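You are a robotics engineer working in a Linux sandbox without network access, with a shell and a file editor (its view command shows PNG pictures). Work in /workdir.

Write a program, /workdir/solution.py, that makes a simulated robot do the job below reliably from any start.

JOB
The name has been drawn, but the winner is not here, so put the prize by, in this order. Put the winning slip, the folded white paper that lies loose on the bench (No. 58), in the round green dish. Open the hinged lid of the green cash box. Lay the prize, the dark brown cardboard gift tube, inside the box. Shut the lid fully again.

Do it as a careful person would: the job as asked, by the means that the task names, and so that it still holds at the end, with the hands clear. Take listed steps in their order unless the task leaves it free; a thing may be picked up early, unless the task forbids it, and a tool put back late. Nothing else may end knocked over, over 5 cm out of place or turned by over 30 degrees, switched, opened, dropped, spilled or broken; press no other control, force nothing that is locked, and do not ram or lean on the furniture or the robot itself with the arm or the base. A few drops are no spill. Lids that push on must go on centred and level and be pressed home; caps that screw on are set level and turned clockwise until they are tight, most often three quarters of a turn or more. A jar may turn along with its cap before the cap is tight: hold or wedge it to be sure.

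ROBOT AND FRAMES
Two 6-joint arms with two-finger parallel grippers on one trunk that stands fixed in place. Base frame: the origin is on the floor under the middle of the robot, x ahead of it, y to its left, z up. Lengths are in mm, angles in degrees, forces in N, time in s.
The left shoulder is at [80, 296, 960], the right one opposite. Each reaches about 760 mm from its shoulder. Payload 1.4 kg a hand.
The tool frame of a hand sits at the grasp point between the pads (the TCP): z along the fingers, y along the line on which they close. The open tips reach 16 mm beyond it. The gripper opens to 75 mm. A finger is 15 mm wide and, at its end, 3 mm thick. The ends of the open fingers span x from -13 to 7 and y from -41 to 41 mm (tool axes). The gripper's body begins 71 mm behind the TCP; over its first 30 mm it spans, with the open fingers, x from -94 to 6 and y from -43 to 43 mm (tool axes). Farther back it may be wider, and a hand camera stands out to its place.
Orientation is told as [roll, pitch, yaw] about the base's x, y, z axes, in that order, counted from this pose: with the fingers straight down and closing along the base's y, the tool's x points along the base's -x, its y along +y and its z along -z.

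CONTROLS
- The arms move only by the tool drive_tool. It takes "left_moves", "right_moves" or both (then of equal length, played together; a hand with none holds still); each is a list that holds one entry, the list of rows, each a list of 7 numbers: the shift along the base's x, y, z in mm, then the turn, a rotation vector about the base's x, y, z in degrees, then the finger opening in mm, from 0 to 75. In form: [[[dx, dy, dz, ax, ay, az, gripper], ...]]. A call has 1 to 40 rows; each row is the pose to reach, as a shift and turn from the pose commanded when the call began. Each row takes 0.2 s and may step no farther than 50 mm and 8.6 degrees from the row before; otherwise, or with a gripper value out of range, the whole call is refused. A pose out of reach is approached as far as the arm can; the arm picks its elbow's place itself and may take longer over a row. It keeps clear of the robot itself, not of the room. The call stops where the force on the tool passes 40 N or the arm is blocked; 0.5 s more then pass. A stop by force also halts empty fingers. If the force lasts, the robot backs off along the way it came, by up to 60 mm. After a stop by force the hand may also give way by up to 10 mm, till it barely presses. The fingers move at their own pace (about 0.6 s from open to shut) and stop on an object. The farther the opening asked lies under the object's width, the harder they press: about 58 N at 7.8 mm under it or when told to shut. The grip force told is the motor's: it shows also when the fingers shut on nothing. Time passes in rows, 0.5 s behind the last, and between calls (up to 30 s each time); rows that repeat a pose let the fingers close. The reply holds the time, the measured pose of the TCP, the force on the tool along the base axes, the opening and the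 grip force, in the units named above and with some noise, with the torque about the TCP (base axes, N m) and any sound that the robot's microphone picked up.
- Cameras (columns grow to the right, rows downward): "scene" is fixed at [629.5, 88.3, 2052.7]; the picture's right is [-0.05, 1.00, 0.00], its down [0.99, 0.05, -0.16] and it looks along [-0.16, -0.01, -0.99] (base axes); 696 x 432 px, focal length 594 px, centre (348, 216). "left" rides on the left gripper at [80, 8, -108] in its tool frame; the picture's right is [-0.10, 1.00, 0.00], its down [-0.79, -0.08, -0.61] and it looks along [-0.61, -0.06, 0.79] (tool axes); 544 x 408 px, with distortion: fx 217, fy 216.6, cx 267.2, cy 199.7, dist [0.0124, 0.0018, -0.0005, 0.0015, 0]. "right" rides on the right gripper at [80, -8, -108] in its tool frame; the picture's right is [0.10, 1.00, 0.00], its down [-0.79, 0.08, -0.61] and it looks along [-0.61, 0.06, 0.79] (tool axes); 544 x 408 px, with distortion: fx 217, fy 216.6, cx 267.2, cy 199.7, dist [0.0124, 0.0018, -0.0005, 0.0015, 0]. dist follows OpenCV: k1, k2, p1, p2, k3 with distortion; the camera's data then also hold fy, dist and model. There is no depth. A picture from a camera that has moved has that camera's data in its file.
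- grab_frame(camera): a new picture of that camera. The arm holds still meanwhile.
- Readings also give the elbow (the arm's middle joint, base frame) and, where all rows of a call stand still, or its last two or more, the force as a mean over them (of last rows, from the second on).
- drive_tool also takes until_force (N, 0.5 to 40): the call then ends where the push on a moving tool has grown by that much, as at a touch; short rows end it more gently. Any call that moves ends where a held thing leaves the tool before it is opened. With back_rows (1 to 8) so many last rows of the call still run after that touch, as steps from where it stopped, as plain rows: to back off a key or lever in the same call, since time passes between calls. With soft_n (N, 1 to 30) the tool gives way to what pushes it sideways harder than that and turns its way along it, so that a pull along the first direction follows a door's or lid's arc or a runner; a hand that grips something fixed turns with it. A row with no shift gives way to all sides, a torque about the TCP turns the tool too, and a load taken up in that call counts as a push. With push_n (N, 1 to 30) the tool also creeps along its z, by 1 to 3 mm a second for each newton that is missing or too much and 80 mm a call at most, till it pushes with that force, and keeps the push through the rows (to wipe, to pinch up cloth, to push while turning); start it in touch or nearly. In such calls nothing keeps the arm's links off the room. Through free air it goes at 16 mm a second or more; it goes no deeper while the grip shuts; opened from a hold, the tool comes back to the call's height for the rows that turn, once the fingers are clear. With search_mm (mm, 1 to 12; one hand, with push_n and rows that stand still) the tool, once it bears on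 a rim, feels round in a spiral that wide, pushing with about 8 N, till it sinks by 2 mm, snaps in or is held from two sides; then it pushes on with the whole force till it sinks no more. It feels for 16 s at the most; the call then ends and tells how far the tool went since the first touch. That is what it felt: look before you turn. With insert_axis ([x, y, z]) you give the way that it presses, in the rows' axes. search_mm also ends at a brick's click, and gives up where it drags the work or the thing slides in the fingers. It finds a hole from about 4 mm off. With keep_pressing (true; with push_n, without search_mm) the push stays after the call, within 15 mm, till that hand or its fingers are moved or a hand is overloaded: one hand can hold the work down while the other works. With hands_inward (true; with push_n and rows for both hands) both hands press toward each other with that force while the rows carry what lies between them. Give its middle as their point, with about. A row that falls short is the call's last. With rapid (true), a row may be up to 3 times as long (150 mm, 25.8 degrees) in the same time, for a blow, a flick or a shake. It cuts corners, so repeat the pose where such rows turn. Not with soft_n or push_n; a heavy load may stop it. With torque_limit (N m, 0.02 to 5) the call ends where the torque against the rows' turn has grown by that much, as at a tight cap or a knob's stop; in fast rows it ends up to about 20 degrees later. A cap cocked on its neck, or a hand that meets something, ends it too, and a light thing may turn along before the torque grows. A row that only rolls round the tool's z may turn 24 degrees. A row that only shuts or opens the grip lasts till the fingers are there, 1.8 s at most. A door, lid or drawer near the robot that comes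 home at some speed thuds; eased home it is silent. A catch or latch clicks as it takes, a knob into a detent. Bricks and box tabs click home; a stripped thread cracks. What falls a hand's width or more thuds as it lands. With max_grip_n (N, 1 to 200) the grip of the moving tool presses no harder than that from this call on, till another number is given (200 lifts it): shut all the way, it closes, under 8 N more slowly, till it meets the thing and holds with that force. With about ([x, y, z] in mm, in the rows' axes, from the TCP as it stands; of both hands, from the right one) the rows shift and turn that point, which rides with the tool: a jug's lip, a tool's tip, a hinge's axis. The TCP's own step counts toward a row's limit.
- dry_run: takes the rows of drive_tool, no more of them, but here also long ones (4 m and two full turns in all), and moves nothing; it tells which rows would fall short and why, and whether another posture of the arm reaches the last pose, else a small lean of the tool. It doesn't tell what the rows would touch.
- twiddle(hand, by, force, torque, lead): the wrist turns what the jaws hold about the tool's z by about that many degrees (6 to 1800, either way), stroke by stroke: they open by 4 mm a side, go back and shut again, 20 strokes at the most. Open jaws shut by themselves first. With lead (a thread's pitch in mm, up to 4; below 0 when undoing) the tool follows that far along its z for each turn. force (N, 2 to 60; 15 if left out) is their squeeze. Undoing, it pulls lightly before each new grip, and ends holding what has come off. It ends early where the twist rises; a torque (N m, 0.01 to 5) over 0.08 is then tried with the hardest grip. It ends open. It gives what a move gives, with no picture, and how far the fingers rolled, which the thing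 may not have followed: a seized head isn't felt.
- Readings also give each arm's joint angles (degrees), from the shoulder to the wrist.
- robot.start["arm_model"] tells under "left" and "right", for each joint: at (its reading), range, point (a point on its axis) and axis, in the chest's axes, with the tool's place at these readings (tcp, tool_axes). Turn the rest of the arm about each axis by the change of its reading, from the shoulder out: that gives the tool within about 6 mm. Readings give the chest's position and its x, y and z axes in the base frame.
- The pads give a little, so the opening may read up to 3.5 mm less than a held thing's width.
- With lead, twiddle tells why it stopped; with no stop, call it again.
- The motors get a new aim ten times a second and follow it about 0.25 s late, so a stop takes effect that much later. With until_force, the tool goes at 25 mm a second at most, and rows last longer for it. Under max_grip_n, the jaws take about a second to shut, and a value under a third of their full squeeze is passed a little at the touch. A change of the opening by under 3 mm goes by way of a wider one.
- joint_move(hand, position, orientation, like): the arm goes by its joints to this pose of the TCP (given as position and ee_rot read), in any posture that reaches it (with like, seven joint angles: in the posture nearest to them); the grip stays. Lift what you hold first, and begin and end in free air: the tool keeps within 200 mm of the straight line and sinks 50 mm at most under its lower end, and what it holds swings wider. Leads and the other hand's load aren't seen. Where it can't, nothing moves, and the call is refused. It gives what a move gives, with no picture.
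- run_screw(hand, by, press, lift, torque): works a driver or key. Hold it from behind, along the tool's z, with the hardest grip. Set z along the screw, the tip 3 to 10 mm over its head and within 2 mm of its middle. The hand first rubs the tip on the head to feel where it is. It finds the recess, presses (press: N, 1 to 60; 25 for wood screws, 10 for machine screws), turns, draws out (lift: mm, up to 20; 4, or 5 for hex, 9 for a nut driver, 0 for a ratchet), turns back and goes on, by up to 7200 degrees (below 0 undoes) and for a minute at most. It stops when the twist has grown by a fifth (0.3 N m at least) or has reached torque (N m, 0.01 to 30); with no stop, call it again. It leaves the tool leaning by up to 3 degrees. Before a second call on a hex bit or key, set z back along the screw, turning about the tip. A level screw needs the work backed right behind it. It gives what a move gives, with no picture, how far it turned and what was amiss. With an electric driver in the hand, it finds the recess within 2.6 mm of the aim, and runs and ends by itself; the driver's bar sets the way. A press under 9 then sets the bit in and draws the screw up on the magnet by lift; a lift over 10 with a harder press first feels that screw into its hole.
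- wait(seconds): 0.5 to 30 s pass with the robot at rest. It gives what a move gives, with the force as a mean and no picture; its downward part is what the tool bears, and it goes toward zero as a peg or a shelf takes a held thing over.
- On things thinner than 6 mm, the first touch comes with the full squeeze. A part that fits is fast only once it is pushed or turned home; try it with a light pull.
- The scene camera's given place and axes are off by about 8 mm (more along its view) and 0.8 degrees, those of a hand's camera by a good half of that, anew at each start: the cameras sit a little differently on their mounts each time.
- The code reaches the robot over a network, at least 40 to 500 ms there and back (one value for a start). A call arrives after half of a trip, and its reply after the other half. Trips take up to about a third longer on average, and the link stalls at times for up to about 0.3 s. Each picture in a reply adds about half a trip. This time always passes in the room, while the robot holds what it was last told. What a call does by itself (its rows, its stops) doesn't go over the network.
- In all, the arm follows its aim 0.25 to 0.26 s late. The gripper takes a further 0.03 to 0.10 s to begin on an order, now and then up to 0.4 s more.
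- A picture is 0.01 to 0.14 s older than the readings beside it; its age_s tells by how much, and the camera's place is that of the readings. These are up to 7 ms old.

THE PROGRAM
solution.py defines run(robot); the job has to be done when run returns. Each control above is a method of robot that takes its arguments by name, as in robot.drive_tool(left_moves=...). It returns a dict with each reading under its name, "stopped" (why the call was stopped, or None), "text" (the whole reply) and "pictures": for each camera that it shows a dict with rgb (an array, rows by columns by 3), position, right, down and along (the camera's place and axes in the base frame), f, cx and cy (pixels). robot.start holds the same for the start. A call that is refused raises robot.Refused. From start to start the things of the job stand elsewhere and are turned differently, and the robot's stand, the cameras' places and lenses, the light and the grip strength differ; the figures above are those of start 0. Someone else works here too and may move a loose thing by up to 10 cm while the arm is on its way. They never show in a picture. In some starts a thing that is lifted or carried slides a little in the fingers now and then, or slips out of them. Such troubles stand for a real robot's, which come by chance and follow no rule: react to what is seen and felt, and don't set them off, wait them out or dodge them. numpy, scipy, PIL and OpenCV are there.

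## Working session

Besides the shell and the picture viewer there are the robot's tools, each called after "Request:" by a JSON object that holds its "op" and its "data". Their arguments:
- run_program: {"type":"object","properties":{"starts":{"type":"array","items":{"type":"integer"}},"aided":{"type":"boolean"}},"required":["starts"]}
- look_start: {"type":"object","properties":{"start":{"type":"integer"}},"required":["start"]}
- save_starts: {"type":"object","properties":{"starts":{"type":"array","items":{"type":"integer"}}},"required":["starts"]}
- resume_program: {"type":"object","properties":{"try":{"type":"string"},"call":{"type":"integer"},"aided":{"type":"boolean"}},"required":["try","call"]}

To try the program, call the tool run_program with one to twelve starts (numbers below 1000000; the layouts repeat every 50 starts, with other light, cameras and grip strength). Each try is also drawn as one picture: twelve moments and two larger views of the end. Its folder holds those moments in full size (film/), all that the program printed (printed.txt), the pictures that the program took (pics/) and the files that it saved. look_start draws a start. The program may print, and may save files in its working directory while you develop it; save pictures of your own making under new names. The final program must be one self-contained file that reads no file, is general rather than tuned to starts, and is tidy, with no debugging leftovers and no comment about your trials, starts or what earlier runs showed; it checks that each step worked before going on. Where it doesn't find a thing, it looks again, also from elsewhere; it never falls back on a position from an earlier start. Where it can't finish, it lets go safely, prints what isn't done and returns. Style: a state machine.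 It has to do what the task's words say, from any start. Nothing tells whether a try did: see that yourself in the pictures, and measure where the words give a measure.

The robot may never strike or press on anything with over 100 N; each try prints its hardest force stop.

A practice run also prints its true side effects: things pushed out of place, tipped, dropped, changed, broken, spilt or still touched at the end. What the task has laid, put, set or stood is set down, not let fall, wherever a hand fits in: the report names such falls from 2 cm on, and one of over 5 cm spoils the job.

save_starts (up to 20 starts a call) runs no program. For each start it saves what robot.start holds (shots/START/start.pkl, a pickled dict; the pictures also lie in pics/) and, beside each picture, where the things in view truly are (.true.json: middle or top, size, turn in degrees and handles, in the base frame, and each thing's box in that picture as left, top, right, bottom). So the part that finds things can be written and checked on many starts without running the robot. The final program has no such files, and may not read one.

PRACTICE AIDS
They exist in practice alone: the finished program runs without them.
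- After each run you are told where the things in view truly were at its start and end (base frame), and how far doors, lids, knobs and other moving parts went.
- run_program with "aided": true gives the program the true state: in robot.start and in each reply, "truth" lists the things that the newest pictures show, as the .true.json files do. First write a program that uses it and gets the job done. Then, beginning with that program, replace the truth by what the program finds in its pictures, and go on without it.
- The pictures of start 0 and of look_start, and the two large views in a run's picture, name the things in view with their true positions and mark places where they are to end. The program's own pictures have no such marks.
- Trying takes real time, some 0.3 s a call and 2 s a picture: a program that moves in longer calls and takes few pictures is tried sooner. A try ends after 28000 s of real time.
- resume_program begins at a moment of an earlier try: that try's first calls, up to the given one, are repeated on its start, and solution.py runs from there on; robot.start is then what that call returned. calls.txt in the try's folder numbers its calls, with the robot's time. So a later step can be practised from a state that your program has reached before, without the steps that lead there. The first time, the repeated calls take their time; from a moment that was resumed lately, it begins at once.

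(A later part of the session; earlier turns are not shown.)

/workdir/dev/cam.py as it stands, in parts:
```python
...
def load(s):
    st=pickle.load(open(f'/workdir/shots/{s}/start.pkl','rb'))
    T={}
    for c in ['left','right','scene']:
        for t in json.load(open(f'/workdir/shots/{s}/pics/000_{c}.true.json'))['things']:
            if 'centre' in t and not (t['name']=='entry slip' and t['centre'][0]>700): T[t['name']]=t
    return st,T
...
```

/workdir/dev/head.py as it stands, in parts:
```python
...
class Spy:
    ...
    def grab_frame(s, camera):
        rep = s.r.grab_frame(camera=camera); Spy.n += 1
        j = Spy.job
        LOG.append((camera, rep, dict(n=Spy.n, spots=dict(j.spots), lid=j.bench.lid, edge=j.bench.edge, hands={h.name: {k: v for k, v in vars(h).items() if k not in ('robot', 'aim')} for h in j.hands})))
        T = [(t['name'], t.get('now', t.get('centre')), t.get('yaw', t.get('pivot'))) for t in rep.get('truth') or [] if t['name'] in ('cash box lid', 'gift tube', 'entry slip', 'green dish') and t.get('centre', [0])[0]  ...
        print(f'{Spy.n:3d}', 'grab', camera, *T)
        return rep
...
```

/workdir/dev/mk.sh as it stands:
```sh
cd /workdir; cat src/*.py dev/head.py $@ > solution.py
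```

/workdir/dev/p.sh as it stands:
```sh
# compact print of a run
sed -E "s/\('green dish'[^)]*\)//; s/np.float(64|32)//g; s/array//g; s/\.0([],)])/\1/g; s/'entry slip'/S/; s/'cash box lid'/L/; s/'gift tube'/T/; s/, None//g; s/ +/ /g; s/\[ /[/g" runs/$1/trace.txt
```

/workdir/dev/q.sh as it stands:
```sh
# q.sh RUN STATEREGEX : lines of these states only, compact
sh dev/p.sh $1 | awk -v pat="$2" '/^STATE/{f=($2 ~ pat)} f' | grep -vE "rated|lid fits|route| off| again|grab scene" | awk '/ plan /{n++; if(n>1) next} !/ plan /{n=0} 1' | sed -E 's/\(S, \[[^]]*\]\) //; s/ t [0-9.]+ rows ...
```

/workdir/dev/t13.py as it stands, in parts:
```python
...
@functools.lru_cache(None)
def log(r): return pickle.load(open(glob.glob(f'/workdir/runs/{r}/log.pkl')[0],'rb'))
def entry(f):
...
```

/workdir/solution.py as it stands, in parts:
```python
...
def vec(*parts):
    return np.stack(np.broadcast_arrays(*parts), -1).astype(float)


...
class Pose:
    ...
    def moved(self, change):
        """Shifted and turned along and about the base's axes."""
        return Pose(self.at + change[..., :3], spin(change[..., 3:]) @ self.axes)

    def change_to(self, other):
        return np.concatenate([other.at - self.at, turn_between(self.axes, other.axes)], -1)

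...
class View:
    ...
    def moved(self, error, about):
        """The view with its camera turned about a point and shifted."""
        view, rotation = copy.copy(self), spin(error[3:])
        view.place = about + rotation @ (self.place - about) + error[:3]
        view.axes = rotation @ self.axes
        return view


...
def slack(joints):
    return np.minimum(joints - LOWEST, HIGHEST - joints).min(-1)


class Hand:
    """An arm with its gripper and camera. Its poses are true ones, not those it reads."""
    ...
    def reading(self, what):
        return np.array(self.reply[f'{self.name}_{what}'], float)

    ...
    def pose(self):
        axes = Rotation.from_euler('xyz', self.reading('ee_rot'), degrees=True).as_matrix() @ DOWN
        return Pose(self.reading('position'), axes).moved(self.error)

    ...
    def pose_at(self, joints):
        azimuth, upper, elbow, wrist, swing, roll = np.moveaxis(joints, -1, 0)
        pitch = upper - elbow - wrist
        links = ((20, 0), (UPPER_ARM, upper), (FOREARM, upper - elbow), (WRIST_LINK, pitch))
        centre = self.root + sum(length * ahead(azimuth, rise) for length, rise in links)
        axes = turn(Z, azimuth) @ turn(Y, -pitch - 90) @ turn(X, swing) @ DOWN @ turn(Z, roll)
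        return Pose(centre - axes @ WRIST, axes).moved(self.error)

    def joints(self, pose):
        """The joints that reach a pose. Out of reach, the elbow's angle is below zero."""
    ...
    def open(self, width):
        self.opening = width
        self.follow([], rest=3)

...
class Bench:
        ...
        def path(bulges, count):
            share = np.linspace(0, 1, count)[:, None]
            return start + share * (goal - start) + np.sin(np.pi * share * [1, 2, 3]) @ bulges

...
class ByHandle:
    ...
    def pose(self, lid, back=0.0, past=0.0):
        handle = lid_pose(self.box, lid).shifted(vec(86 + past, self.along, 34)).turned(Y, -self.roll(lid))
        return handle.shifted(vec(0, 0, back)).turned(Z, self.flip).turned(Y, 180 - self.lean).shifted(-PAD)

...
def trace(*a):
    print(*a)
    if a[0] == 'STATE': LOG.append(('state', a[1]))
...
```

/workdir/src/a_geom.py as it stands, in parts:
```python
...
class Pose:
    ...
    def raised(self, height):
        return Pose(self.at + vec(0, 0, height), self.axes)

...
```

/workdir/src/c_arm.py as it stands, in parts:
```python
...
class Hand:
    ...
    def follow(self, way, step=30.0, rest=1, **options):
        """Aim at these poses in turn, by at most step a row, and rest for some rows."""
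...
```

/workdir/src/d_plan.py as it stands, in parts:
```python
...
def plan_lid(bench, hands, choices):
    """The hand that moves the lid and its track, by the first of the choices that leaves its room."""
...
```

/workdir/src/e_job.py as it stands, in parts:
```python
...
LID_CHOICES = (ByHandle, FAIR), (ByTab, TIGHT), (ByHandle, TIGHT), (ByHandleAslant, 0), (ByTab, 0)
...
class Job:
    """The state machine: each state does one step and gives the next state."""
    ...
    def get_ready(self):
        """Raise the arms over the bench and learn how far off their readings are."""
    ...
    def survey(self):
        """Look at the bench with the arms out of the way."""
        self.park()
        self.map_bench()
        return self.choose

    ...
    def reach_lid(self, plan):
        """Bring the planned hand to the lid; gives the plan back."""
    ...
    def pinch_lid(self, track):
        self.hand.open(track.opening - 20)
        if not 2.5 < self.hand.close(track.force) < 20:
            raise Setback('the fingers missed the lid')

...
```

View /workdir/runs/014_start16/film.png

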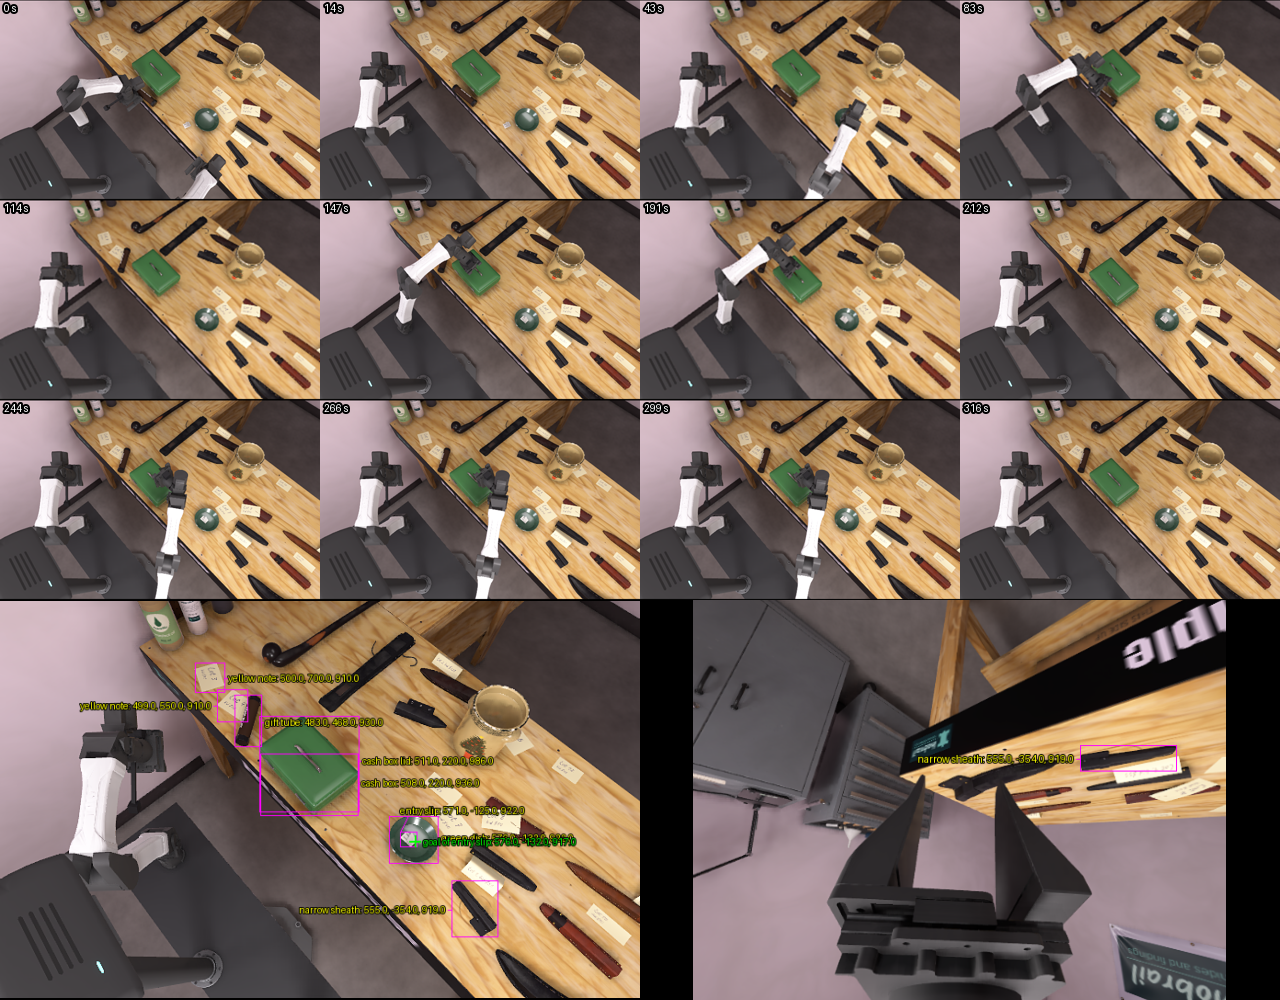

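```bash
cd /workdir && sh dev/q.sh 014_start17 'open_lid|shut_lid|recover' | head -70; echo ======; sh dev/q.sh 014_start44 'open_lid|shut_lid|recover' | head -60
```

```text
STATE open_lid
 plan ['right', 'ByHandle', 90] [-30. 72.4 0.9 -0.8] 10.0 11.5
 43 r n 28 aim [536. 137. 1047.] err [-1.4 -1. 5.6] [0. -0.2 -0.3] F [4. 2. 1.] open 36.7 0.1 slack 6 
 44 grab right (L, -0, [464, 169, 964]) (T, [491, 440, 930], -155)
 match [-9.3 17.8 -2.1 -1.2 -2.7 1.7] agreement 0.04 1769
 46 r n 3 aim [537. 137. 1027.] err [0.3 -0.7 -7.5] [-0.6 0.8 -0.5] F [6. 4. 2.] open 36.7 0.0 slack 15 
 47 r n 2 aim [537. 138. 1017.] err [0.5 -0.3 -7. ] [-0.7 0.9 -0.2] F [7. 3. 0.] open 36.7 0.1 slack 17 
 48 r n 2 aim [537. 138. 1009.] err [1.4 0.3 -5.6] [-0.3 0.1 -0. ] F [7. 4. 1.] open 36.7 0.0 slack 21 
 49 r n 3 aim [537. 138. 1009.] err [1.3 0.3 -6. ] [-0.3 0.2 0.1] F [6. 4. 1.] open 15.6 0.0 slack 21 
 50 r n 4 aim [537. 138. 1009.] err [2. -0.3 -6. ] [-0.3 -0.3 0.1] F [4. 3. -0.] open 7.9 51.9 slack 21 
 51 r n 3 aim [539. 137. 1023.] err [-1.3 -0.9 -19.4] [-1.3 1.6 -0.1] F [-12. -6. -7.] open 7.9 51.9 slack 17 
 52 r n 2 aim [539. 137. 1030.] err [-1.8 -1.3 -25.4] [-2. 2.5 -0.4] F [-5. -3. -6.] open 7.8 52.2 slack 15 
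 53 r n 2 aim [539. 137. 1037.] err [-2.1 -2.3 -31.7] [-2.6 3.3 -0.7] F [-7. -3. -8.] open 7.4 52.2 slack 13 
 54 r n 2 aim [539. 137. 1044.] err [-2. -2.9 -38.4] [-3.2 4. -0.8] F [-7. -4. -8.] open 7.7 52.3 slack 10 
 55 r n 2 aim [539. 137. 1051.] err [-2.4 -3.5 -44.3] [-4. 4.7 -1.1] F [-7. -3. -9.] open 7.7 51.7 slack 7 
 56 r n 2 aim [539. 137. 1058.] err [-2.9 -4.5 -49.8] [-4.7 5.4 -1.3] F [-7. -4. -9.] open 7.7 51.8 slack 4 
 57 r n 2 aim [539. 137. 1065.] err [-2.6 -4. -54.5] [-5.4 6. -1.2] F [0. 2. -7.] open 7.7 52.0 slack -6 
 58 r n 2 aim [539. 137. 1072.] err [-3. -4.2 -42.5] [-4.5 4.5 -1.3] F [-5. -3. -7.] open 7.7 51.9 slack -10 
 59 r n 32 aim [393. 148. 1037.] err [141.4 -15.8 -26. ] [4.9 106.2 -5.4] F [14. 7. -2.] open 7.7 51.6 slack 1 ['right hand out of reach, approached as far as the arm can
Setback in open_lid: the right arm stopped short: None
STATE recover
 60 r n 3 aim [534. 132. 1011.] err [5.3 5. 33.6] [3.4 -4.8 0.9] F [4. 3. -1.] open 49.7 0.1 slack -3 
STATE open_lid
 plan ['right', 'ByHandle', 90] [-29.8 69.5 0.5 0.1] 11.9 13.3
 64 r n 28 aim [530. 130. 1047.] err [2.3 4.6 58.1] [4.8 -7.2 0.8] F [-11. -6. -6.] open 35.7 0.0 slack 1 
 65 grab right (L, -0, [459, 164, 964]) (T, [491, 440, 930], -155)
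 67 r n 3 aim [531. 130. 1027.] err [5. 6.4 43.3] [4. -5.7 0.8] F [8. 4. 1.] open 35.7 0.0 slack 11 
 68 r n 5 aim [526. 124. 998.] err [0.8 6.3 60.6] [5. -7.4 1.7] F [-11. -6. -5.] open 35.7 0.0 slack 9 
 69 r n 2 aim [530. 124. 990.] err [0.3 6.5 64.2] [5.5 -8.1 1.8] F [5. 2. 3.] open 35.7 0.0 slack 6 
 70 r n 3 aim [530. 124. 990.] err [0.3 6.7 63.8] [5.5 -8. 1.9] F [-1. -2. 1.] open 15.7 0.1 slack 5 
 71 r n 4 aim [530. 124. 990.] err [0.3 6.7 63.7] [5.5 -8. 1.9] F [-3. -1. -0.] open 0.1 40.2 slack 5 
Setback in open_lid: the fingers missed the lid
STATE recover
 72 r n 3 aim [530. 124. 990.] err [0.3 6.5 63.7] [5.5 -8. 1.8] F [-3. -1. -2.] open 50.0 0.1 slack 6 
 73 r n 6 aim [530. 130. 1047.] err [3.9 4.8 54. ] [4.4 -6.5 1. ] F [-6. -3. -2.] open 50.0 0.0 slack -3 
STATE recover
 76 r n 3 aim [541. 121. 1141.] err [0.1 -0.1 -0.1] [-0. 0. -0.] F [2. 1. 0.] open 50.0 0.1 slack -9 
STATE open_lid
 plan ['right', 'ByHandle', 90] [-30. 69.5 0.4 -0.1] 11.9 13.3
 80 r n 27 aim [530. 130. 1047.] err [1.4 -4.5 7.1] [0. -0.4 -0.8] F [-7. -4. -2.] open 36.4 0.1 slack 7 
 81 grab right (L, -0, [459, 164, 964]) (T, [491, 440, 930], -155)
 83 r n 3 aim [530. 130. 1027.] err [1.9 -3.5 -4.1] [-0.7 0.7 -0.9] F [4. 2. 1.] open 36.4 0.1 slack 15 
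 84 r n 3 aim [529. 133. 1014.] err [3.3 -4.5 -4.5] [-0.9 0.5 -1.1] F [5. 2. 2.] open 36.4 0.1 slack 20 
 85 r n 2 aim [527. 134. 1007.] err [3.9 -4.5 -1.6] [-0.6 0.3 -0.6] F [6. 4. 2.] open 36.4 0.1 slack 22 
 86 r n 3 aim [527. 134. 1007.] err [4. -4.1 -3. ] [-0.5 0.2 -0.7] F [5. 3. 2.] open 16.2 0.0 slack 22 
 87 r n 4 aim [527. 134. 1007.] err [4.1 -4.3 -3. ] [-0.4 -0.3 -0.2] F [6. 3. 1.] open 7.9 52.6 slack 22 
 88 r n 3 aim [531. 130. 1024.] err [0.6 -3.1 -19.2] [-1.5 1.6 -0.4] F [-3. -1. -5.] open 7.9 51.6 slack 18 
 89 r n 2 aim [531. 130. 1031.] err [-0.7 -4. -25.5] [-2.3 2.3 -0.7] F [-7. -3. -7.] open 7.8 51.7 slack 16 
 90 r n 2 aim [531. 130. 1038.] err [-1.2 -4.4 -32.1] [-3.1 3.3 -1. ] F [-15. -6. -10.] open 7.8 52.6 slack 13 
 91 r n 2 aim [531. 130. 1045.] err [-1.2 -5.5 -38.2] [-3.7 4. -1.2] F [-8. -3. -9.] open 7.6 51.9 slack 10 
 92 r n 2 aim [531. 130. 1052.] err [-1.5 -5.7 -44.2] [-4.4 4.7 -1.3] F [-8. -3. -9.] open 7.6 51.8 slack 7 
 93 r n 2 aim [531. 130. 1059.] err [-2.2 -6.8 -49.6] [-5.1 5.1 -1.4] F [-7. -2. -10.] open 7.6 52.1 slack 3 
 94 r n 2 aim [531. 130. 1066.] err [-1.3 -6.9 -50.1] [-5.4 5. -1.4] F [2. 0. -6.] open 7.6 51.9 slack -5 
 95 r n 35 aim [386. 145. 1037.] err [1. -2.2 -2.8] [-0.8 0.9 0.4] F [0. 0. 0.] open 7.6 52.1 slack 14 
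 96 r n 3 aim [386. 145. 1037.] err [-0.3 -0.8 -1.8] [-0.5 0.7 0.6] F [0. -0. 1.] open 35.7 0.1 slack 14 
 97 r n 5 aim [343. 150. 1026.] err [3.5 -1.1 -2.1] [-0.5 0.3 0.2] F [2. 3. -3.] open 35.7 0.0 slack 11 
STATE shut_lid
 plan ['right', 'ByHandle', 90] [-17.3 65.7 2.5 0.2] 12.9 14.1
120 r n 40 aim [342. 115. 1238.] err [3.7 -5.4 6.5] [0.8 -0.4 -0. ] F [-0. -0. 2.] open 35.7 0.2 slack 21 
121 r n 8 aim [337. 161. 1025.] err [2.1 -4.4 7.1] [1. -0.3 0.4] F [1. 0. 2.] open 35.7 0.0 slack 9 
122 grab right (L, 105, [452, 159, 964]) (T, [540, 139, 934], 96)
124 r n 3 aim [356. 158. 1031.] err [0.4 -5.3 3.8] [0.5 -0.4 -0. ] F [-2. -2. -0.] open 35.7 0.0 slack 11 
125 r n 3 aim [372. 161. 1031.] err [0. -4.6 6.2] [0.5 -0.8 -0.2] F [-3. -3. -1.] open 35.7 0.0 slack 12 
126 r n 2 aim [380. 159. 1031.] err [-0.5 -5.4 6.4] [0.5 -1.1 -0.2] F [-2. -3. 1.] open 35.7 0.0 slack 12 
127 r n 3 aim [380. 159. 1031.] err [0.9 -5.5 2. ] [-0.3 -0.4 -0.1] F [-1. -1. -0.] open 15.5 0.0 slack 12 
128 r n 4 aim [380. 159. 1031.] err [0.9 -5.1 -0.5] [-0.4 -0.1 -0.3] F [-1. -1. 0.] open 7.6 52.6 slack 13 
129 r n 37 aim [524. 133. 1003.] err [0.8 -1.3 13.3] [0.2 -4.3 -0.1] F [6. 3. 1.] open 0.0 40.1 slack 26 stopped in row 37 (right hand): the held thing left the tool; the
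Setback in shut_lid: the right arm stopped short: stopped in row 37 (right hand): the held thing left the tool; the commanded pose is now the measured one
130 r n 3 aim [524. 132. 1016.] err [-0.7 0.2 -0.9] [-0.3 0.1 0.1] F [3. 1. -0.] open 50.5 0.0 slack 25 
131 r n 27 aim [169. -423. 1043.] err [0.9 -1.6 7.7] [-0.6 -0.1 0.7] F [2. 0. 0.] open 50.5 0.0 slack 9 
======
STATE open_lid
 plan ['right', 'ByHandle', 90] [-13.7 61.2 -1.4 -11. ] 11.7 13.1
 43 r n 28 aim [513. 160. 1048.] err [-1.4 -1.9 5.3] [0.2 0. -0.3] F [-6. -6. -4.] open 36.2 0.0 slack 15 
 44 grab right (L, -0, [455, 233, 964]) (T, [433, 414, 930], 9)
 46 r n 3 aim [512. 160. 1028.] err [0.2 -1.6 -10. ] [-0.9 1.1 -0.4] F [6. 5. 2.] open 36.2 0.1 slack 22 
 47 r n 2 aim [511. 162. 1021.] err [1.1 -2.4 -9.2] [-0.8 0.8 -0.4] F [9. 10. 3.] open 36.2 0.1 slack 28 
 48 r n 2 aim [510. 163. 1012.] err [3. -0.8 -2. ] [-0. -0.2 -0.3] F [6. 5. 2.] open 36.2 0.1 slack 29 
 49 r n 3 aim [510. 163. 1012.] err [2. 0.9 -2.3] [0.3 -0.2 -0. ] F [5. 4. 1.] open 15.7 0.1 slack 29 
 50 r n 4 aim [510. 163. 1012.] err [0.7 1.7 -2.5] [0.5 0.1 0. ] F [-2. -1. 0.] open 7.5 58.8 slack 29 
 51 r n 3 aim [511. 165. 1030.] err [-0.7 -0.1 -18.9] [-1.4 1.3 -0.1] F [-5. -4. -4.] open 7.6 58.8 slack 25 
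 52 r n 2 aim [511. 165. 1037.] err [-1.4 -2. -25.3] [-2.2 1.9 -0.2] F [-5. -4. -6.] open 7.6 59.0 slack 23 
 53 r n 2 aim [511. 165. 1044.] err [-2.5 -3.3 -32. ] [-3. 2.8 -0.1] F [-5. -3. -6.] open 7.6 58.9 slack 21 
 54 r n 2 aim [511. 165. 1051.] err [-3.4 -4.9 -38.3] [-3.8 3.4 -0.2] F [-5. -5. -7.] open 7.6 59.1 slack 19 
 55 r n 2 aim [511. 165. 1058.] err [-4.5 -5.7 -44.7] [-4.6 4.3 -0.1] F [-5. -4. -9.] open 7.6 58.8 slack 16 
 56 r n 2 aim [511. 165. 1065.] err [-5.6 -7.7 -50.6] [-5.6 5. -0.1] F [-6. -4. -11.] open 7.6 59.1 slack 13 
 57 r n 2 aim [511. 165. 1072.] err [-6.4 -8.7 -56.1] [-6.4 5.6 0.2] F [-6. -5. -11.] open 7.6 58.9 slack 9 
 58 r n 2 aim [511. 165. 1079.] err [-7.2 -9.5 -60.5] [-7.2 6.1 0.3] F [-3. -4. -10.] open 7.6 59.3 slack 5 
Setback in open_lid: the lid does not come up
STATE recover
 59 r n 3 aim [511. 165. 1079.] err [1.1 -1.3 -0.1] [-0.4 -0.8 0.1] F [5. 4. 4.] open 49.5 0.1 slack 3 
 60 r n 4 aim [513. 160. 1048.] err [-1. 0.9 -10.8] [-0.8 0.8 0.2] F [7. 6. 2.] open 49.5 0.1 slack 16 
STATE open_lid
 plan ['right', 'ByHandle', 90] [-20.7 75. 1.2 -1.2] 8.4 9.8
 64 r n 28 aim [499. 143. 1046.] err [-3.4 -3.7 2.2] [0.1 0.5 -0.4] F [-3. -4. 1.] open 35.5 0.0 slack 54 
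 65 grab right (L, -0, [446, 220, 964]) (T, [433, 414, 930], 9)
 67 r n 3 aim [499. 143. 1026.] err [-0.9 -0.9 9.4] [0.5 -0.3 -0.5] F [0. 1. 1.] open 35.5 0.0 slack 56 
 68 r n 4 aim [501. 144. 1000.] err [-1.3 -0.5 7.2] [0.5 -0.4 -0.3] F [-6. -5. -0.] open 35.5 0.0 slack 59 
 69 r n 2 aim [501. 143. 994.] err [-0.5 0.7 13. ] [0.9 -0.9 -0.1] F [0. 0. 3.] open 35.5 0.2 slack 59 
 70 r n 3 aim [501. 143. 994.] err [-0.4 0.5 12.6] [0.9 -0.9 -0.1] F [-1. -1. 2.] open 15.6 0.0 slack 59 
 71 r n 4 aim [501. 143. 994.] err [-2. 2.1 12.4] [1.3 -0.4 -0. ] F [-3. -2. 2.] open 7.8 58.6 slack 59 
 72 r n 5 aim [499. 145. 1027.] err [-0.5 -1. -18.5] [-0.9 1.2 -0.4] F [-4. -2. -6.] open 7.7 59.3 slack 58 
 73 r n 2 aim [499. 145. 1034.] err [-1.4 -1.3 -24.8] [-1.6 1.8 -0.4] F [-1. -0. -5.] open 7.7 58.6 slack 57 
 74 r n 2 aim [499. 145. 1041.] err [-2. -2. -31.] [-2.3 2.6 -0.3] F [-2. -0. -6.] open 7.7 58.7 slack 56 
 75 r n 2 aim [499. 145. 1048.] err [-2.9 -2.9 -36.9] [-3. 3.3 -0.4] F [-3. -1. -7.] open 7.7 59.2 slack 55 
 76 r n 2 aim [499. 145. 1055.] err [-3.3 -4.1 -42.9] [-3.8 3.8 -0.2] F [-3. -2. -7.] open 7.9 59.2 slack 54 
 77 r n 2 aim [499. 145. 1062.] err [-4. -4.5 -48.6] [-4.4 4.2 -0.2] F [-2. -2. -9.] open 7.8 58.8 slack 53 
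 78 r n 2 aim [499. 145. 1069.] err [-4.5 -5.8 -53.5] [-5.2 4.6 -0.1] F [-2. -2. -9.] open 7.8 58.6 slack 52 
 79 r n 2 aim [499. 145. 1076.] err [0. -1.5 -12.4] [-1.7 0.9 -0.2] F [1. 1. -0.] open 0.2 45.4 slack 48 
 80 r n 27 aim [385. 231. 1037.] err [110.6 -83.7 26.6] [60.6 81.4 -0.7] F [-4. -3. -3.] open 0.2 45.5 slack 48 stopped in row 2 (right hand): the held thing left the too
Setback in open_lid: the right arm stopped short: stopped in row 2 (right hand): the held thing left the tool; the commanded pose is now the measured one
STATE recover
 81 r n 3 aim [496. 147. 1064.] err [1.5 -0.3 1.6] [0.3 -0.3 -0.4] F [-0. -0. 0.] open 50.3 0.0 slack 48 
STATE open_lid
 plan ['right', 'ByHandle', 90] [-20.2 77.6 -0. -0. ] 7.4 8.7
 85 r n 27 aim [495. 134. 1046.] err [3.5 -5.9 2.3] [0.3 0.3 -0.8] F [-8. -6. -2.] open 36.5 0.0 slack 59 
 86 grab right (L, -0, [440, 211, 964]) (T, [433, 414, 930], 9)
 88 r n 3 aim [495. 135. 1026.] err [2.9 -3.1 10.9] [0.9 -0.4 -0.5] F [1. 0. 2.] open 36.5 0.1 slack 62 
 89 r n 4 aim [492. 138. 998.] err [4.2 -2.3 9.4] [1.1 -0.6 -0.6] F [1. 0. 1.] open 36.5 0.2 slack 61 
 90 r n 2 aim [491. 137. 992.] err [5.2 -1.4 14.3] [1.7 -1. -0.6] F [1. -0. 2.] open 36.5 0.1 slack 59 
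 91 r n 3 aim [491. 137. 992.] err [4.4 -0.5 14. ] [1.6 -1. -0.4] F [-0. 0. 1.] open 16.6 0.1 slack 59 
 92 r n 4 aim [491. 137. 992.] err [3.3 0.6 14.1] [1.7 -0.8 -0.4] F [-2. -2. 1.] open 7.6 58.7 slack 60 
 93 r n 5 aim [494. 137. 1026.] err [0.6 -0.8 -18.3] [-0.8 1.3 -0.3] F [-2. -1. -5.] open 7.7 59.3 slack 63 
 94 r n 2 aim [494. 137. 1033.] err [0.7 -1.6 -24.5] [-1.3 1.9 -0.4] F [-2. -1. -6.] open 7.6 58.9 slack 62 
 95 r n 2 aim [494. 137. 1040.] err [0.3 -2.3 -31.2] [-2.1 2.7 -0.4] F [-2. 0. -7.] open 7.9 59.5 slack 61 
 96 r n 2 aim [494. 137. 1047.] err [-0.1 -2.8 -37.8] [-2.8 3.2 -0.4] F [-1. 0. -7.] open 7.9 59.2 slack 61 
 97 r n 2 aim [494. 137. 1054.] err [-0.9 -3.1 -44. ] [-3.5 3.9 -0.3] F [-1. 0. -8.] open 7.9 59.7 slack 60 
 98 r n 2 aim [494. 137. 1061.] err [-0.9 -3.9 -50.8] [-4.2 4.4 -0.3] F [0. 1. -8.] open 7.9 59.5 slack 59 
 99 r n 2 aim [494. 137. 1068.] err [-1.8 -4.4 -56.3] [-5. 5.1 -0.3] F [1. -0. -9.] open 7.9 58.9 slack 57 
100 r n 2 aim [494. 137. 1075.] err [-2.3 -5.3 -61.5] [-5.6 5.6 -0.2] F [-1. -0. -9.] open 7.9 58.9 slack 56 
Setback in open_lid: the lid does not come up
```

```bash
cd /workdir && sh dev/p.sh 014_start27 | grep -E "STATE|Setback|shift.*\] \[|spots" | cut -c1-200; sh dev/q.sh 014_start27 'open_lid' | head -40
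```

```text
STATE get_ready
STATE survey
 spots {'box': ([662. , -62.1, -4.4]), 'dish': ([460.8, -385.5, 44.7]), 'tube': ([475.7, 181.2, -158.4]), 'slip': ([427.7, -272.3, 160.5])} 0.0
STATE choose
STATE plan_slip
STATE pick
STATE lay
STATE survey
 spots {'box': ([662. , -62.1, -4.4]), 'dish': ([459.8, -385.7, 97.4]), 'tube': ([475.8, 180.8, 22.1]), 'slip': ([460.3, -372.6, 98.2])} 0.0
STATE choose
STATE make_room
 shift [-80. 0. 0.] [475.8 180.8 22.1]
STATE slide_box
STATE survey
 spots {'box': ([595.3, -74.6, -4.7]), 'dish': ([458.7, -387.9, -69.5]), 'tube': ([473.9, 181.7, 22.2]), 'slip': ([460.3, -372.6, 98.2])} 0.0
STATE choose
STATE make_room
 shift [-80. 50. 0.] [473.9 181.7 22.2]
STATE slide_box
STATE survey
 spots {'box': ([542.9, -37.3, -6.3]), 'dish': ([458.1, -386. , 46.5]), 'tube': ([474.1, 181. , -157.4]), 'slip': ([460.3, -372.6, 98.2])} 0.0
STATE choose
STATE make_room
 shift [-40. 0. 0.] [474.1 181. -157.4]
STATE slide_box
STATE survey
 spots {'box': ([521.5, -41.7, -6.3]), 'dish': ([460.1, -385.7, -9.5]), 'tube': ([474.1, 180.5, -157.5]), 'slip': ([460.3, -372.6, 98.2])} 0.0
STATE choose
STATE make_room
 shift [0. 100. 0.] [577.4 269.4 -5.4]
STATE pick
STATE lay
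STATE survey
 spots {'box': ([521.5, -41.6, -6.3]), 'dish': ([460.1, -385.1, -180. ]), 'slip': ([460.3, -372.6, 98.2]), 'tube': ([556.6, 271.6, -4.3])} 0.0
STATE choose
STATE make_room
 shift [0. 100. 0.] [556.6 271.6 -4.3]
STATE slide_box
STATE survey
 spots {'box': ([532. , 44.1, -6.9]), 'dish': ([460.1, -385.7, -80.4]), 'slip': ([460.3, -372.6, 98.2]), 'tube': ([557.3, 270.7, 175.2])} 0.0
STATE choose
STATE make_room
 shift [0. 0. 0.] [557.3 270.7 175.2]
STATE open_lid
STATE survey
 spots {'box': ([529.2, 37.3, -6.9]), 'dish': ([458.6, -385.6, -180. ]), 'slip': ([460.3, -372.6, 98.2]), 'tube': ([556.8, 271.2, 175.4])} 105.0
STATE choose
STATE plan_tube
STATE pick
Setback in pick: the tube is not seen
STATE recover
STATE open_lid
 plan ['right', 'ByHandle', 90] [-18.4 67.4 2.9 -4.4] 11.6 12.8
106 r n 25 aim [526. 18. 1047.] err [-3.4 -5.5 -11.4] [-0.7 1. 0.3] F [-5. -1. -1.] open 35.7 0.1 slack 29 
107 grab right (L, -0, [460, 44, 964]) (T, [572, 260, 930], -6)
109 r n 3 aim [528. 18. 1028.] err [-0. -3.4 -4.4] [-0.4 0.1 0.3] F [0. 0. 2.] open 35.7 0.0 slack 29 
110 r n 3 aim [529. 21. 1015.] err [1.5 -4.6 -3.6] [-0.5 -0. 0.9] F [-1. -0. 1.] open 35.7 0.1 slack 29 
111 r n 2 aim [528. 23. 1006.] err [5.8 -3. -0.1] [0.6 -1. 1.1] F [1. -1. 3.] open 35.7 0.0 slack 29 
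112 r n 3 aim [528. 23. 1006.] err [4.7 -2.7 -0.8] [0.5 -0.7 1.2] F [4. 0. 3.] open 15.4 0.1 slack 29 
113 r n 4 aim [528. 23. 1006.] err [1.9 -1.5 -1.1] [0.7 -0.3 1.7] F [4. -1. 3.] open 7.4 59.1 slack 28 
114 r n 3 aim [530. 21. 1025.] err [1.2 -2.7 -19.1] [-0.8 0.8 0.2] F [-6. -0. -6.] open 7.4 58.9 slack 28 
115 r n 2 aim [530. 21. 1032.] err [0.4 -3.8 -25.4] [-1.4 1.7 0. ] F [-6. -0. -6.] open 7.4 59.5 slack 28 
116 r n 2 aim [530. 21. 1039.] err [-0.4 -4.9 -31.9] [-2.1 2.7 -0.2] F [-6. -0. -6.] open 7.7 59.1 slack 29 
117 r n 2 aim [530. 21. 1046.] err [-1. -4.8 -38.1] [-2.5 3.5 -0.3] F [-7. -1. -7.] open 7.6 58.7 slack 29 
118 r n 2 aim [530. 21. 1053.] err [-1. -4.8 -44.6] [-3.1 4.3 -0.3] F [-6. 0. -8.] open 7.7 58.6 slack 29 
119 r n 2 aim [530. 21. 1060.] err [-1.7 -5.6 -50.3] [-3.7 5.3 -0.5] F [-8. -1. -11.] open 7.7 58.9 slack 29 
120 r n 2 aim [530. 21. 1067.] err [-2.2 -6.3 -55.6] [-4.3 6. -0.4] F [-8. -2. -10.] open 7.7 59.5 slack 26 
121 r n 2 aim [530. 21. 1074.] err [-1.8 -6.2 -55.3] [-4.5 5.8 -0.6] F [-7. -1. -11.] open 7.6 59.4 slack 24 
122 r n 34 aim [384. 36. 1037.] err [-0.9 2. -5.6] [-0.2 0.4 0.8] F [3. 2. 3.] open 7.6 59.4 slack 10 
123 r n 3 aim [384. 36. 1037.] err [-0.4 -0.3 -7.4] [-0.4 0.5 0.5] F [0. 1. 3.] open 35.4 0.2 slack 9 
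124 r n 5 aim [341. 41. 1029.] err [1.5 -2.4 -15.8] [-1.2 1.6 -0. ] F [2. 2. -1.] open 35.4 0.1 slack 6 
```

```bash
cd /workdir && cat dev/lib.py; sh dev/q.sh 010_start2 'open_lid' | head -30; cat > dev/t30.py <<'E'
import sys,re,pickle,glob
sys.path.insert(0,'/workdir')
from solution import *
import builtins
P=builtins.print
rows=[]
for run in sorted(glob.glob('runs/01[04]_*')+glob.glob('runs/009_*')):
    L=[e for e in pickle.load(open(run+'/log.pkl','rb')) if e[0] not in('state','start')]
    for line in open(run+'/trace.txt'):
        m=re.match(r'\s*(\d+) ([lr]) t .* err \[(.*?)\] \[(.*?)\] F',line)
        if not m or 'reach' in line or 'stopped' in line: continue
        rep=L[int(m[1])-1][1]
        h=Hand.__new__(Hand); h.name={'l':'left','r':'right'}[m[2]]; h.reply=rep; h.side=1 if m[2]=='l' else -1; h.root=vec(60,300*h.side,960); h.error=np.zeros(6)
        e=np.array(m[3].split()+m[4].split(),float)
        q=h.joints(h.pose); qa=h.joints(h.pose.moved(-e))
        if slack(q)<8 or slack(qa)<5: continue
        J=h.pose_at(q).change_to(h.pose_at(q+0.01*np.eye(6)))/0.01  # per deg
        w=np.r_[h.reading('force'),h.reading('torque')]
        tau=J[:,:3]@w[:3]/1000*57.3+J[:,3:]@w[3:]
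        rows.append(np.r_[q-qa,tau])
rows=np.array(rows); P(len(rows))
for j in range(6):
    d,t=np.radians(rows[:,j]),rows[:,6+j]
    k=np.polyfit(d,t,1); P(j,k, np.corrcoef(d,t)[0,1], 'median |dq|',np.median(abs(rows[:,j])), np.percentile(abs(rows[:,j]),75))
E
python dev/t30.py
```

```text
import glob, pickle, json, time, sys
for f in sorted(glob.glob('/workdir/src/*.py'))+['/workdir/dev/head.py']:
    exec(compile(open(f).read(), f, 'exec'))
del print
from mont import mont
from cam import load, true_box
def draw(view, items, k=1):
    im=np.uint8(np.clip(view.rgb,0,255))[...,::-1].copy()
    im[view.hidden]=im[view.hidden]//2+np.uint8([60,0,0])
    im=cv2.resize(im,None,fx=k,fy=k,interpolation=cv2.INTER_CUBIC)
    for shape,spot in items:
        if spot is not None:
            for p in shape: cv2.polylines(im,[cv2.convexHull(np.int32((view.project(placed(spot,p))+.5)*k))],True,(255,0,255),1)
    return im
def pic(path):
    d=json.load(open(path.replace('.png','.json'))); d['rgb']=cv2.imread(path)[...,::-1]; return d
def masks(v):
    m=np.zeros(v.size+(3,),np.uint8)+np.uint8([160,0,160]); m[v.wood]=(90,170,220); m[v.dark]=(30,30,30); m[v.brown]=(0,50,130); m[v.green]=(0,180,0); m[v.white]=255
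    m[v.hidden]=m[v.hidden]//2+np.uint8([100,0,0]); return m
STATE open_lid
 plan ['left', 'ByHandle', 90] [0. 46.5 -0.1 -8.4] 13.4 14.1
 28 l n 17 aim [468. 151. 1050.] err [-3.1 1.9 -0.1] [0.1 0.7 -0.5] F [-0. 2. -0.] open 36.3 0.0 slack 37 
 29 grab left (L, -0, [493, 221, 964]) (T, [494, 336, 930], 175)
 match [-13.5 14. 3.2 0.9 -3. -0.1] agreement 0.92 2975
 31 l n 4 aim [468. 151. 1030.] err [0.4 0.2 2.2] [0.1 0.2 -0.1] F [1. -0. 2.] open 36.3 0.1 slack 43 
 32 l n 3 aim [467. 151. 1011.] err [-0.4 0.2 -0. ] [0.3 0.6 -0.2] F [2. -1. 2.] open 36.3 0.1 slack 47 
 33 l n 2 aim [468. 151. 1005.] err [1. -0.4 0.1] [0.2 0.2 -0. ] F [5. -2. 3.] open 36.3 0.0 slack 50 
 34 l n 3 aim [468. 151. 1005.] err [1.6 0.4 0.1] [0.1 -0.1 0.1] F [3. -1. 2.] open 16.0 0.0 slack 51 
 35 l n 4 aim [468. 151. 1005.] err [1.4 0.2 0.1] [0.2 -0.1 0.1] F [2. 0. 0.] open 7.5 53.8 slack 51 
 36 l n 37 aim [478. 299. 1036.] err [4. 0.7 3.9] [-0.3 0.2 0.7] F [3. 0. 2.] open 7.6 54.0 slack 8 
 37 l n 3 aim [478. 299. 1036.] err [2.2 2.8 0.9] [-0.4 0.5 1.1] F [-0. -1. 1.] open 35.6 0.0 slack 8 
 38 l n 5 aim [482. 344. 1031.] err [-0.8 -1.2 2.2] [-0.1 0.1 0.3] F [-2. -2. 1.] open 35.6 0.1 slack 6 
719
0 [37.5  0.1] 0.45427527341708734 median |dq| 0.16171854495745563 0.31680933431912245
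1 [41.2  0.1] 0.48969888539386014 median |dq| 0.614899881805897 0.9452192084753541
2 [58.5 -0.1] 0.6163631956889436 median |dq| 0.503220105064127 0.88549469327711
3 [11.8 -0.1] 0.2674890736567879 median |dq| 0.5145539244439448 0.8816170556101817
4 [3.5 0. ] 0.15974399892830013 median |dq| 0.26549722785976115 0.467522526902278
5 [4.3 0. ] 0.31032422224780715 median |dq| 0.2833380648703795 0.4955619667322627
```

```bash
cd /workdir && cat > dev/t30.py <<'E'
import sys,re,pickle,glob
sys.path.insert(0,'/workdir')
from solution import *
import builtins
P=builtins.print
np.set_printoptions(precision=2)
for run in sorted(glob.glob('runs/01[04]_*')+glob.glob('runs/009_*')):
    L=[e for e in pickle.load(open(run+'/log.pkl','rb')) if e[0] not in('state','start')]
    for line in open(run+'/trace.txt'):
        m=re.match(r'\s*(\d+) ([lr]) t .* err \[(.*?)\] \[(.*?)\] F',line)
        if not m or 'reach' in line or 'stopped' in line: continue
        rep=L[int(m[1])-1][1]
        h=Hand.__new__(Hand); h.name={'l':'left','r':'right'}[m[2]]; h.reply=rep; h.side=1 if m[2]=='l' else -1; h.root=vec(60,300*h.side,960); h.error=np.zeros(6)
        e=np.array(m[3].split()+m[4].split(),float)
        q=h.joints(h.pose); qa=h.joints(h.pose.moved(-e))
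        if slack(q)<8 or slack(qa)<5 or np.linalg.norm(e[:3])<36: continue
        J=h.pose_at(q).change_to(h.pose_at(q+0.01*np.eye(6)))/0.01  # per deg
        P(run[5:],m[1],e[:3],'dq',q-qa,'Jz',J[:,2]*.0573,'Fz',h.reading('force'),h.reading('torque'))
E
python dev/t30.py | awk 'NR%2==0'
```

```text
014_start16 100 [ 1.3  2.9 46.2] dq [-0.27  2.29 -0.73 -4.89  1.64  1.99] Jz [ 0.    0.63 -0.42 -0.18  0.03 -0.  ] Fz [5.2 4.  0.6] [-0.06  0.1  -0.02]
014_start16 114 [-1.6  1.5 67.6] dq [-0.41  5.55  1.74 -6.05  2.71  1.3 ] Jz [ 0.    0.63 -0.41 -0.17  0.04 -0.  ] Fz [-0.1 -0.2  1. ] [ 0.05 -0.01  0.06]
014_start17 67 [ 5.   6.4 43.3] dq [ 0.09  0.79 -3.92 -2.43  0.89  0.26] Jz [ 0.    0.61 -0.41 -0.16  0.05 -0.  ] Fz [7.6 4.5 0.9] [-0.05  0.04 -0.06]
014_start17 91 [ -1.2  -5.5 -38.2] dq [-0.04 -1.3   2.76  1.66 -1.63 -0.53] Jz [ 0.    0.6  -0.38 -0.14  0.07  0.  ] Fz [-7.5 -2.7 -8.6] [ 0.19 -0.02  0.16]
014_start27 52 [ 45.7 -26.1   6.6] dq [-2.85 -0.68 -0.27 -6.41 -5.17 -3.38] Jz [ 0.    0.52 -0.39 -0.14  0.04 -0.02] Fz [ 1.2 -4.7 -0.4] [-0.03 -0.2  -0.03]
014_start27 100 [ 15.1 -32.2   6.4] dq [-2.67  2.12  1.64  0.82 -2.71 -1.16] Jz [-0.    0.56 -0.38 -0.13  0.04 -0.01] Fz [ -6.  -10.3   3.2] [-0.03  0.07  0.1 ]
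014_start27 118 [ -1.   -4.8 -44.6] dq [-0.14 -2.77  2.18  1.55 -1.1  -1.7 ] Jz [ 0.    0.53 -0.36 -0.11  0.09  0.  ] Fz [-6.   0.5 -8.5] [ 0.22 -0.09  0.08]
014_start27 120 [ -2.2  -6.3 -55.6] dq [-0.12 -3.54  2.2   3.18 -1.59 -2.21] Jz [ 0.    0.53 -0.35 -0.1   0.09  0.  ] Fz [ -7.9  -1.6 -10.3] [ 0.12 -0.19  0.09]
014_start44 54 [ -3.4  -4.9 -38.3] dq [ 0.   -1.49  2.39  1.24 -0.34 -0.19] Jz [ 0.    0.62 -0.43 -0.18  0.01  0.  ] Fz [-5.1 -5.3 -7.3] [ 0.2  -0.19  0.02]
014_start44 56 [ -5.6  -7.7 -50.6] dq [-0.03 -2.03  2.58  2.92 -0.31 -0.39] Jz [ 0.    0.62 -0.42 -0.17  0.01  0.  ] Fz [ -5.5  -4.5 -10.7] [ 0.11 -0.16 -0.01]
014_start44 75 [ -2.9  -2.9 -36.9] dq [ 0.09 -1.8   1.85  0.78 -0.44  0.24] Jz [ 0.    0.6  -0.46 -0.21  0.01 -0.  ] Fz [-3.4 -0.9 -7.3] [ 0.5  -0.37 -0.03]
014_start44 77 [ -4.   -4.5 -48.6] dq [ 0.06 -2.18  2.51  1.42 -0.33 -0.2 ] Jz [ 0.    0.6  -0.46 -0.21  0.01 -0.  ] Fz [-1.7 -2.1 -8.6] [ 0.54 -0.5  -0.01]
014_start44 96 [ -0.1  -2.8 -37.8] dq [-0.14 -2.3   1.53  0.39 -0.23  0.17] Jz [ 0.    0.59 -0.46 -0.22  0.01  0.  ] Fz [-0.7  0.1 -7.3] [ 0.49 -0.43 -0.01]
014_start44 98 [ -0.9  -3.9 -50.8] dq [-0.16 -2.91  1.96  1.22 -0.16 -0.07] Jz [ 0.    0.59 -0.46 -0.21  0.01  0.  ] Fz [ 0.   0.7 -8.1] [ 0.51 -0.37  0.09]
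014_start44 100 [ -2.3  -5.3 -61.5] dq [-0.16 -3.24  2.32  2.41 -0.12 -0.31] Jz [ 0.    0.59 -0.46 -0.21  0.01  0.  ] Fz [-0.6 -0.1 -8.9] [ 0.5  -0.5  -0.01]
014_start44 133 [ -4.   -5.3 -45.1] dq [-0.1  -1.65  3.23  1.13 -0.16  0.13] Jz [ 0.    0.61 -0.42 -0.17  0.02  0.  ] Fz [ -6.9  -5.3 -10.3] [ 0.13 -0.19  0.01]
014_start44 137 [ 19.  -28.1  18.1] dq [-2.22  2.03  0.59 -0.78 -3.39 -1.18] Jz [ 0.    0.58 -0.37 -0.14  0.03 -0.04] Fz [ 0.9 -7.6  2.2] [-0.27 -0.12 -0.21]
```

```bash
cd /workdir && grep -h "reach" runs/01[0-4]*/trace.txt | cut -c1-520
```

```text
 21 l t 140.0 rows 7 aim [582. 378. 987.] err [ 1.  21.1 -4.3] [ 1.6 -0.9  1.9] F [ 5. 10.  1.] open 0.0 0.1 slack 23  ['right hand out of reach, approached as far as the arm can: row 6 (row 6: the arm is stretched; short by 8.0 mm and 0.0 degrees)']
 21 r t 140.0 rows 7 aim [579. 153. 977.] err [  2.4 -21.8   7.2] [-0.9  0.4 -1.5] F [-1. -4.  2.] open 0.0 41.6 slack -12  ['right hand out of reach, approached as far as the arm can: row 6 (row 6: the arm is stretched; short by 8.0 mm and 0.0 degrees)']
 47 l t 199.7 rows 7 aim [582. 365. 990.] err [ 3.6 32.5 -2.9] [ 3.2 -1.9  3.3] F [ 4. 11.  2.] open 0.0 0.0 slack 29  ['right hand out of reach, approached as far as the arm can: row 6 (row 6: the arm is stretched; short by 4.0 mm and 0.0 degrees)']
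 47 r t 199.7 rows 7 aim [581. 166. 978.] err [  3.3 -34.1   8.4] [-1.3  0.8 -2.9] F [-5. -8.  4.] open 0.0 41.4 slack -9  ['right hand out of reach, approached as far as the arm can: row 6 (row 6: the arm is stretched; short by 4.0 mm and 0.0 degrees)']
 91 r t 240.6 rows 2 aim [ 502.  193. 1075.] err [  0.1  -4.2 -64. ] [-6.2  5.1 -1.1] F [-3. -3. -6.] open 7.6 54.4 slack -9  ['right hand out of reach, approached as far as the arm can: row 1 (row 1: the arm is stretched; short by 6.0 mm and 0.0 degrees)']
 59 r t 150.9 rows 32 aim [ 393.  148. 1037.] err [141.4 -15.8 -26. ] [  4.9 106.2  -5.4] F [14.  7. -2.] open 7.7 51.6 slack 1  ['right hand out of reach, approached as far as the arm can: row 1 (row 1: joint 3 at its end (1 is at the shoulder); short by 9.0 mm and 4.0 degrees)']
 75 r t 188.1 rows 29 aim [ 169. -423. 1043.] err [372.4 544.   98.1] [  5.  -62.1 124.7] F [2. 1. 1.] open 50.0 0.1 slack -9  ['right hand out of reach, approached as far as the arm can: row 2 (row 2: the arm is stretched; short by 23.0 mm and 2.0 degrees)']
 32 r t 96.3 rows 3 aim [ 661.  -68. 1012.] err [-8.7  2.4 14.2] [ 0.6 -0.7 -0.7] F [-4. -1.  0.] open 35.8 0.1 slack -9  ['right hand out of reach, approached as far as the arm can: row 2 (row 2: the arm is stretched; short by 11.0 mm and 0.0 degrees)']
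 33 r t 97.6 rows 4 aim [ 664.  -67. 1006.] err [-4.9  0.5 10.1] [ 0.4 -1.1  0.1] F [-1. -1.  1.] open 35.6 0.0 slack -9  ['right hand out of reach, approached as far as the arm can: row 3 (row 3: the arm is stretched; short by 8.0 mm and 1.0 degrees)']
```

```bash
cd /workdir && cat > dev/x3.py <<'E'

def lid_now(job):
    rep = job.robot.r.grab_frame(camera='scene'); Spy.n += 1
    return [(t['now'], t['pivot']) for t in rep['truth'] if t['name'] == 'cash box lid']
def exp(self):
    self.get_ready(); self.survey()
    hand, track = self.reach_lid(plan_lid(self.bench, self.hands, LID_CHOICES))
    self.pinch_lid(track)
    start = hand.pose
    for g in (4, 8, 14):
        trace('== roll', g)
        goal = start.moved(track.pose(0.0).change_to(track.pose(float(g))) * [0, 0, 0, 1, 1, 1])
        lag = np.zeros(6)
        for pull in range(8, 70, 8):
            lag[2] = pull
            hand.follow([goal.moved(lag)], step=10)
            lag[3:] += hand.pose.change_to(goal)[3:]
            trace('      moved', start.change_to(hand.pose), 'lag', lag, lid_now(self), hand.reading('torque'))
            if hand.pose.at[2] - start.at[2] > 10: break
        hand.follow([start.raised(-10)], step=6)
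        trace('   back', lid_now(self), hand.heard_click)
Job.run = exp
E
sh dev/mk.sh dev/x3.py; sed -n 40,44p runs/014_start44/calls.txt | cut -c1-100;  sed -n 73,77p runs/014_start16/calls.txt | cut -c1-100
```

```text
40 106.1 s drive_tool
41 112.3 s drive_tool
42 112.4 s grab_frame
43 130.9 s drive_tool
44 131.0 s grab_frame
73 204.8 s drive_tool
74 211.8 s drive_tool
75 211.8 s grab_frame
76 226.2 s drive_tool
77 226.2 s grab_frame
```

Request:
{"op": "resume_program", "data": {"try": "014_start44", "call": 42, "aided": true}}

```text
start 44: the program ran to its end; ended at 187 s after 73 calls; force stops 0; side effects: cash box lid is still touched; picture: runs/015_start44/film.png
truly, at the start (base frame, mm): entry slip middle [432.0, -30.0, 918.0], its own corners [[408.0, -35.0, 910.0], [420.0, -40.0, 939.0], [429.0, -15.0, 939.0], [417.0, -11.0, 910.0]], 61% lying open; green dish middle [452.0, -123.0, 922.0], turned 85.0 degrees; cash box lid middle [489.0, 177.0, 986.0], turned to -0.0 degrees (shut 0.0, open 105.0); gift tube middle [433.0, 414.0, 930.0], turned 9.0 degrees; cash box middle [487.0, 178.0, 936.0], turned 52.0 degrees; narrow sheath middle [505.0, -304.0, 919.0], turned -99.0 degrees; yellow note middle [596.0, -274.0, 919.0], its own corners [[561.0, -228.0, 910.0], [570.0, -327.0, 910.0], [631.0, -322.0, 910.0], [622.0, -222.0, 910.0]], 94% lying open; yellow note middle [450.0, 600.0, 910.0], its own corners [[404.0, 645.0, 910.0], [422.0, 542.0, 910.0], [497.0, 555.0, 910.0], [478.0, 658.0, 910.0]], 100% lying open; short sheath middle [653.0, -299.0, 918.0], turned 99.0 degrees; yellow note middle [646.0, -126.0, 910.0], its own corners [[618.0, -68.0, 910.0], [600.0, -171.0, 910.0], [674.0, -184.0, 910.0], [693.0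, -81.0, 911.0]], 100% lying open; curved sheath middle [474.0, -580.0, 926.0], turned -79.0 degrees
truly, at the end (base frame, mm): entry slip middle [451.0, -113.0, 923.0], its own corners [[436.0, -93.0, 914.0], [437.0, -110.0, 945.0], [463.0, -107.0, 945.0], [462.0, -91.0, 914.0]], 62% lying open; green dish middle [452.0, -123.0, 922.0], turned 85.0 degrees; cash box lid middle [519.0, 171.0, 986.0], turned to -0.0 degrees (shut 0.0, open 105.0); gift tube middle [433.0, 414.0, 930.0], turned 9.0 degrees; cash box middle [517.0, 172.0, 936.0], turned 53.0 degrees; yellow note middle [710.0, -37.0, 910.0], its own corners [[683.0, 15.0, 910.0], [687.0, -90.0, 910.0], [738.0, -89.0, 911.0], [734.0, 16.0, 910.0]], 100% lying open; yellow note middle [646.0, -126.0, 910.0], its own corners [[618.0, -68.0, 910.0], [600.0, -171.0, 910.0], [674.0, -184.0, 910.0], [693.0, -81.0, 911.0]], 100% lying open; yellow note middle [450.0, 600.0, 910.0], its own corners [[404.0, 645.0, 910.0], [422.0, 542.0, 910.0], [497.0, 555.0, 910.0], [478.0, 658.0, 910.0]], 100% lying open; moulded sheath middle [861.0, 177.0, 920.0], turned 111.0 degrees; stoneware crock middle [895.0, -5.0, 1005.0], turned -98.0 degrees; nylon sheath middle [853.0, 412.0, 921.0], turned 2.0 degrees; yellow note middle [596.0, -274.0, 919.0], its own corners [[561.0, -228.0, 910.0], [570.0, -327.0, 910.0], [631.0, -322.0, 910.0], [622.0, -222.0, 910.0]], 94% lying open
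truly, parts that move: cash box lid turns from 0 (shut) to 105 (open) degrees: -0 at the start, -0 to 1.3 on the way, -0 at the end
```

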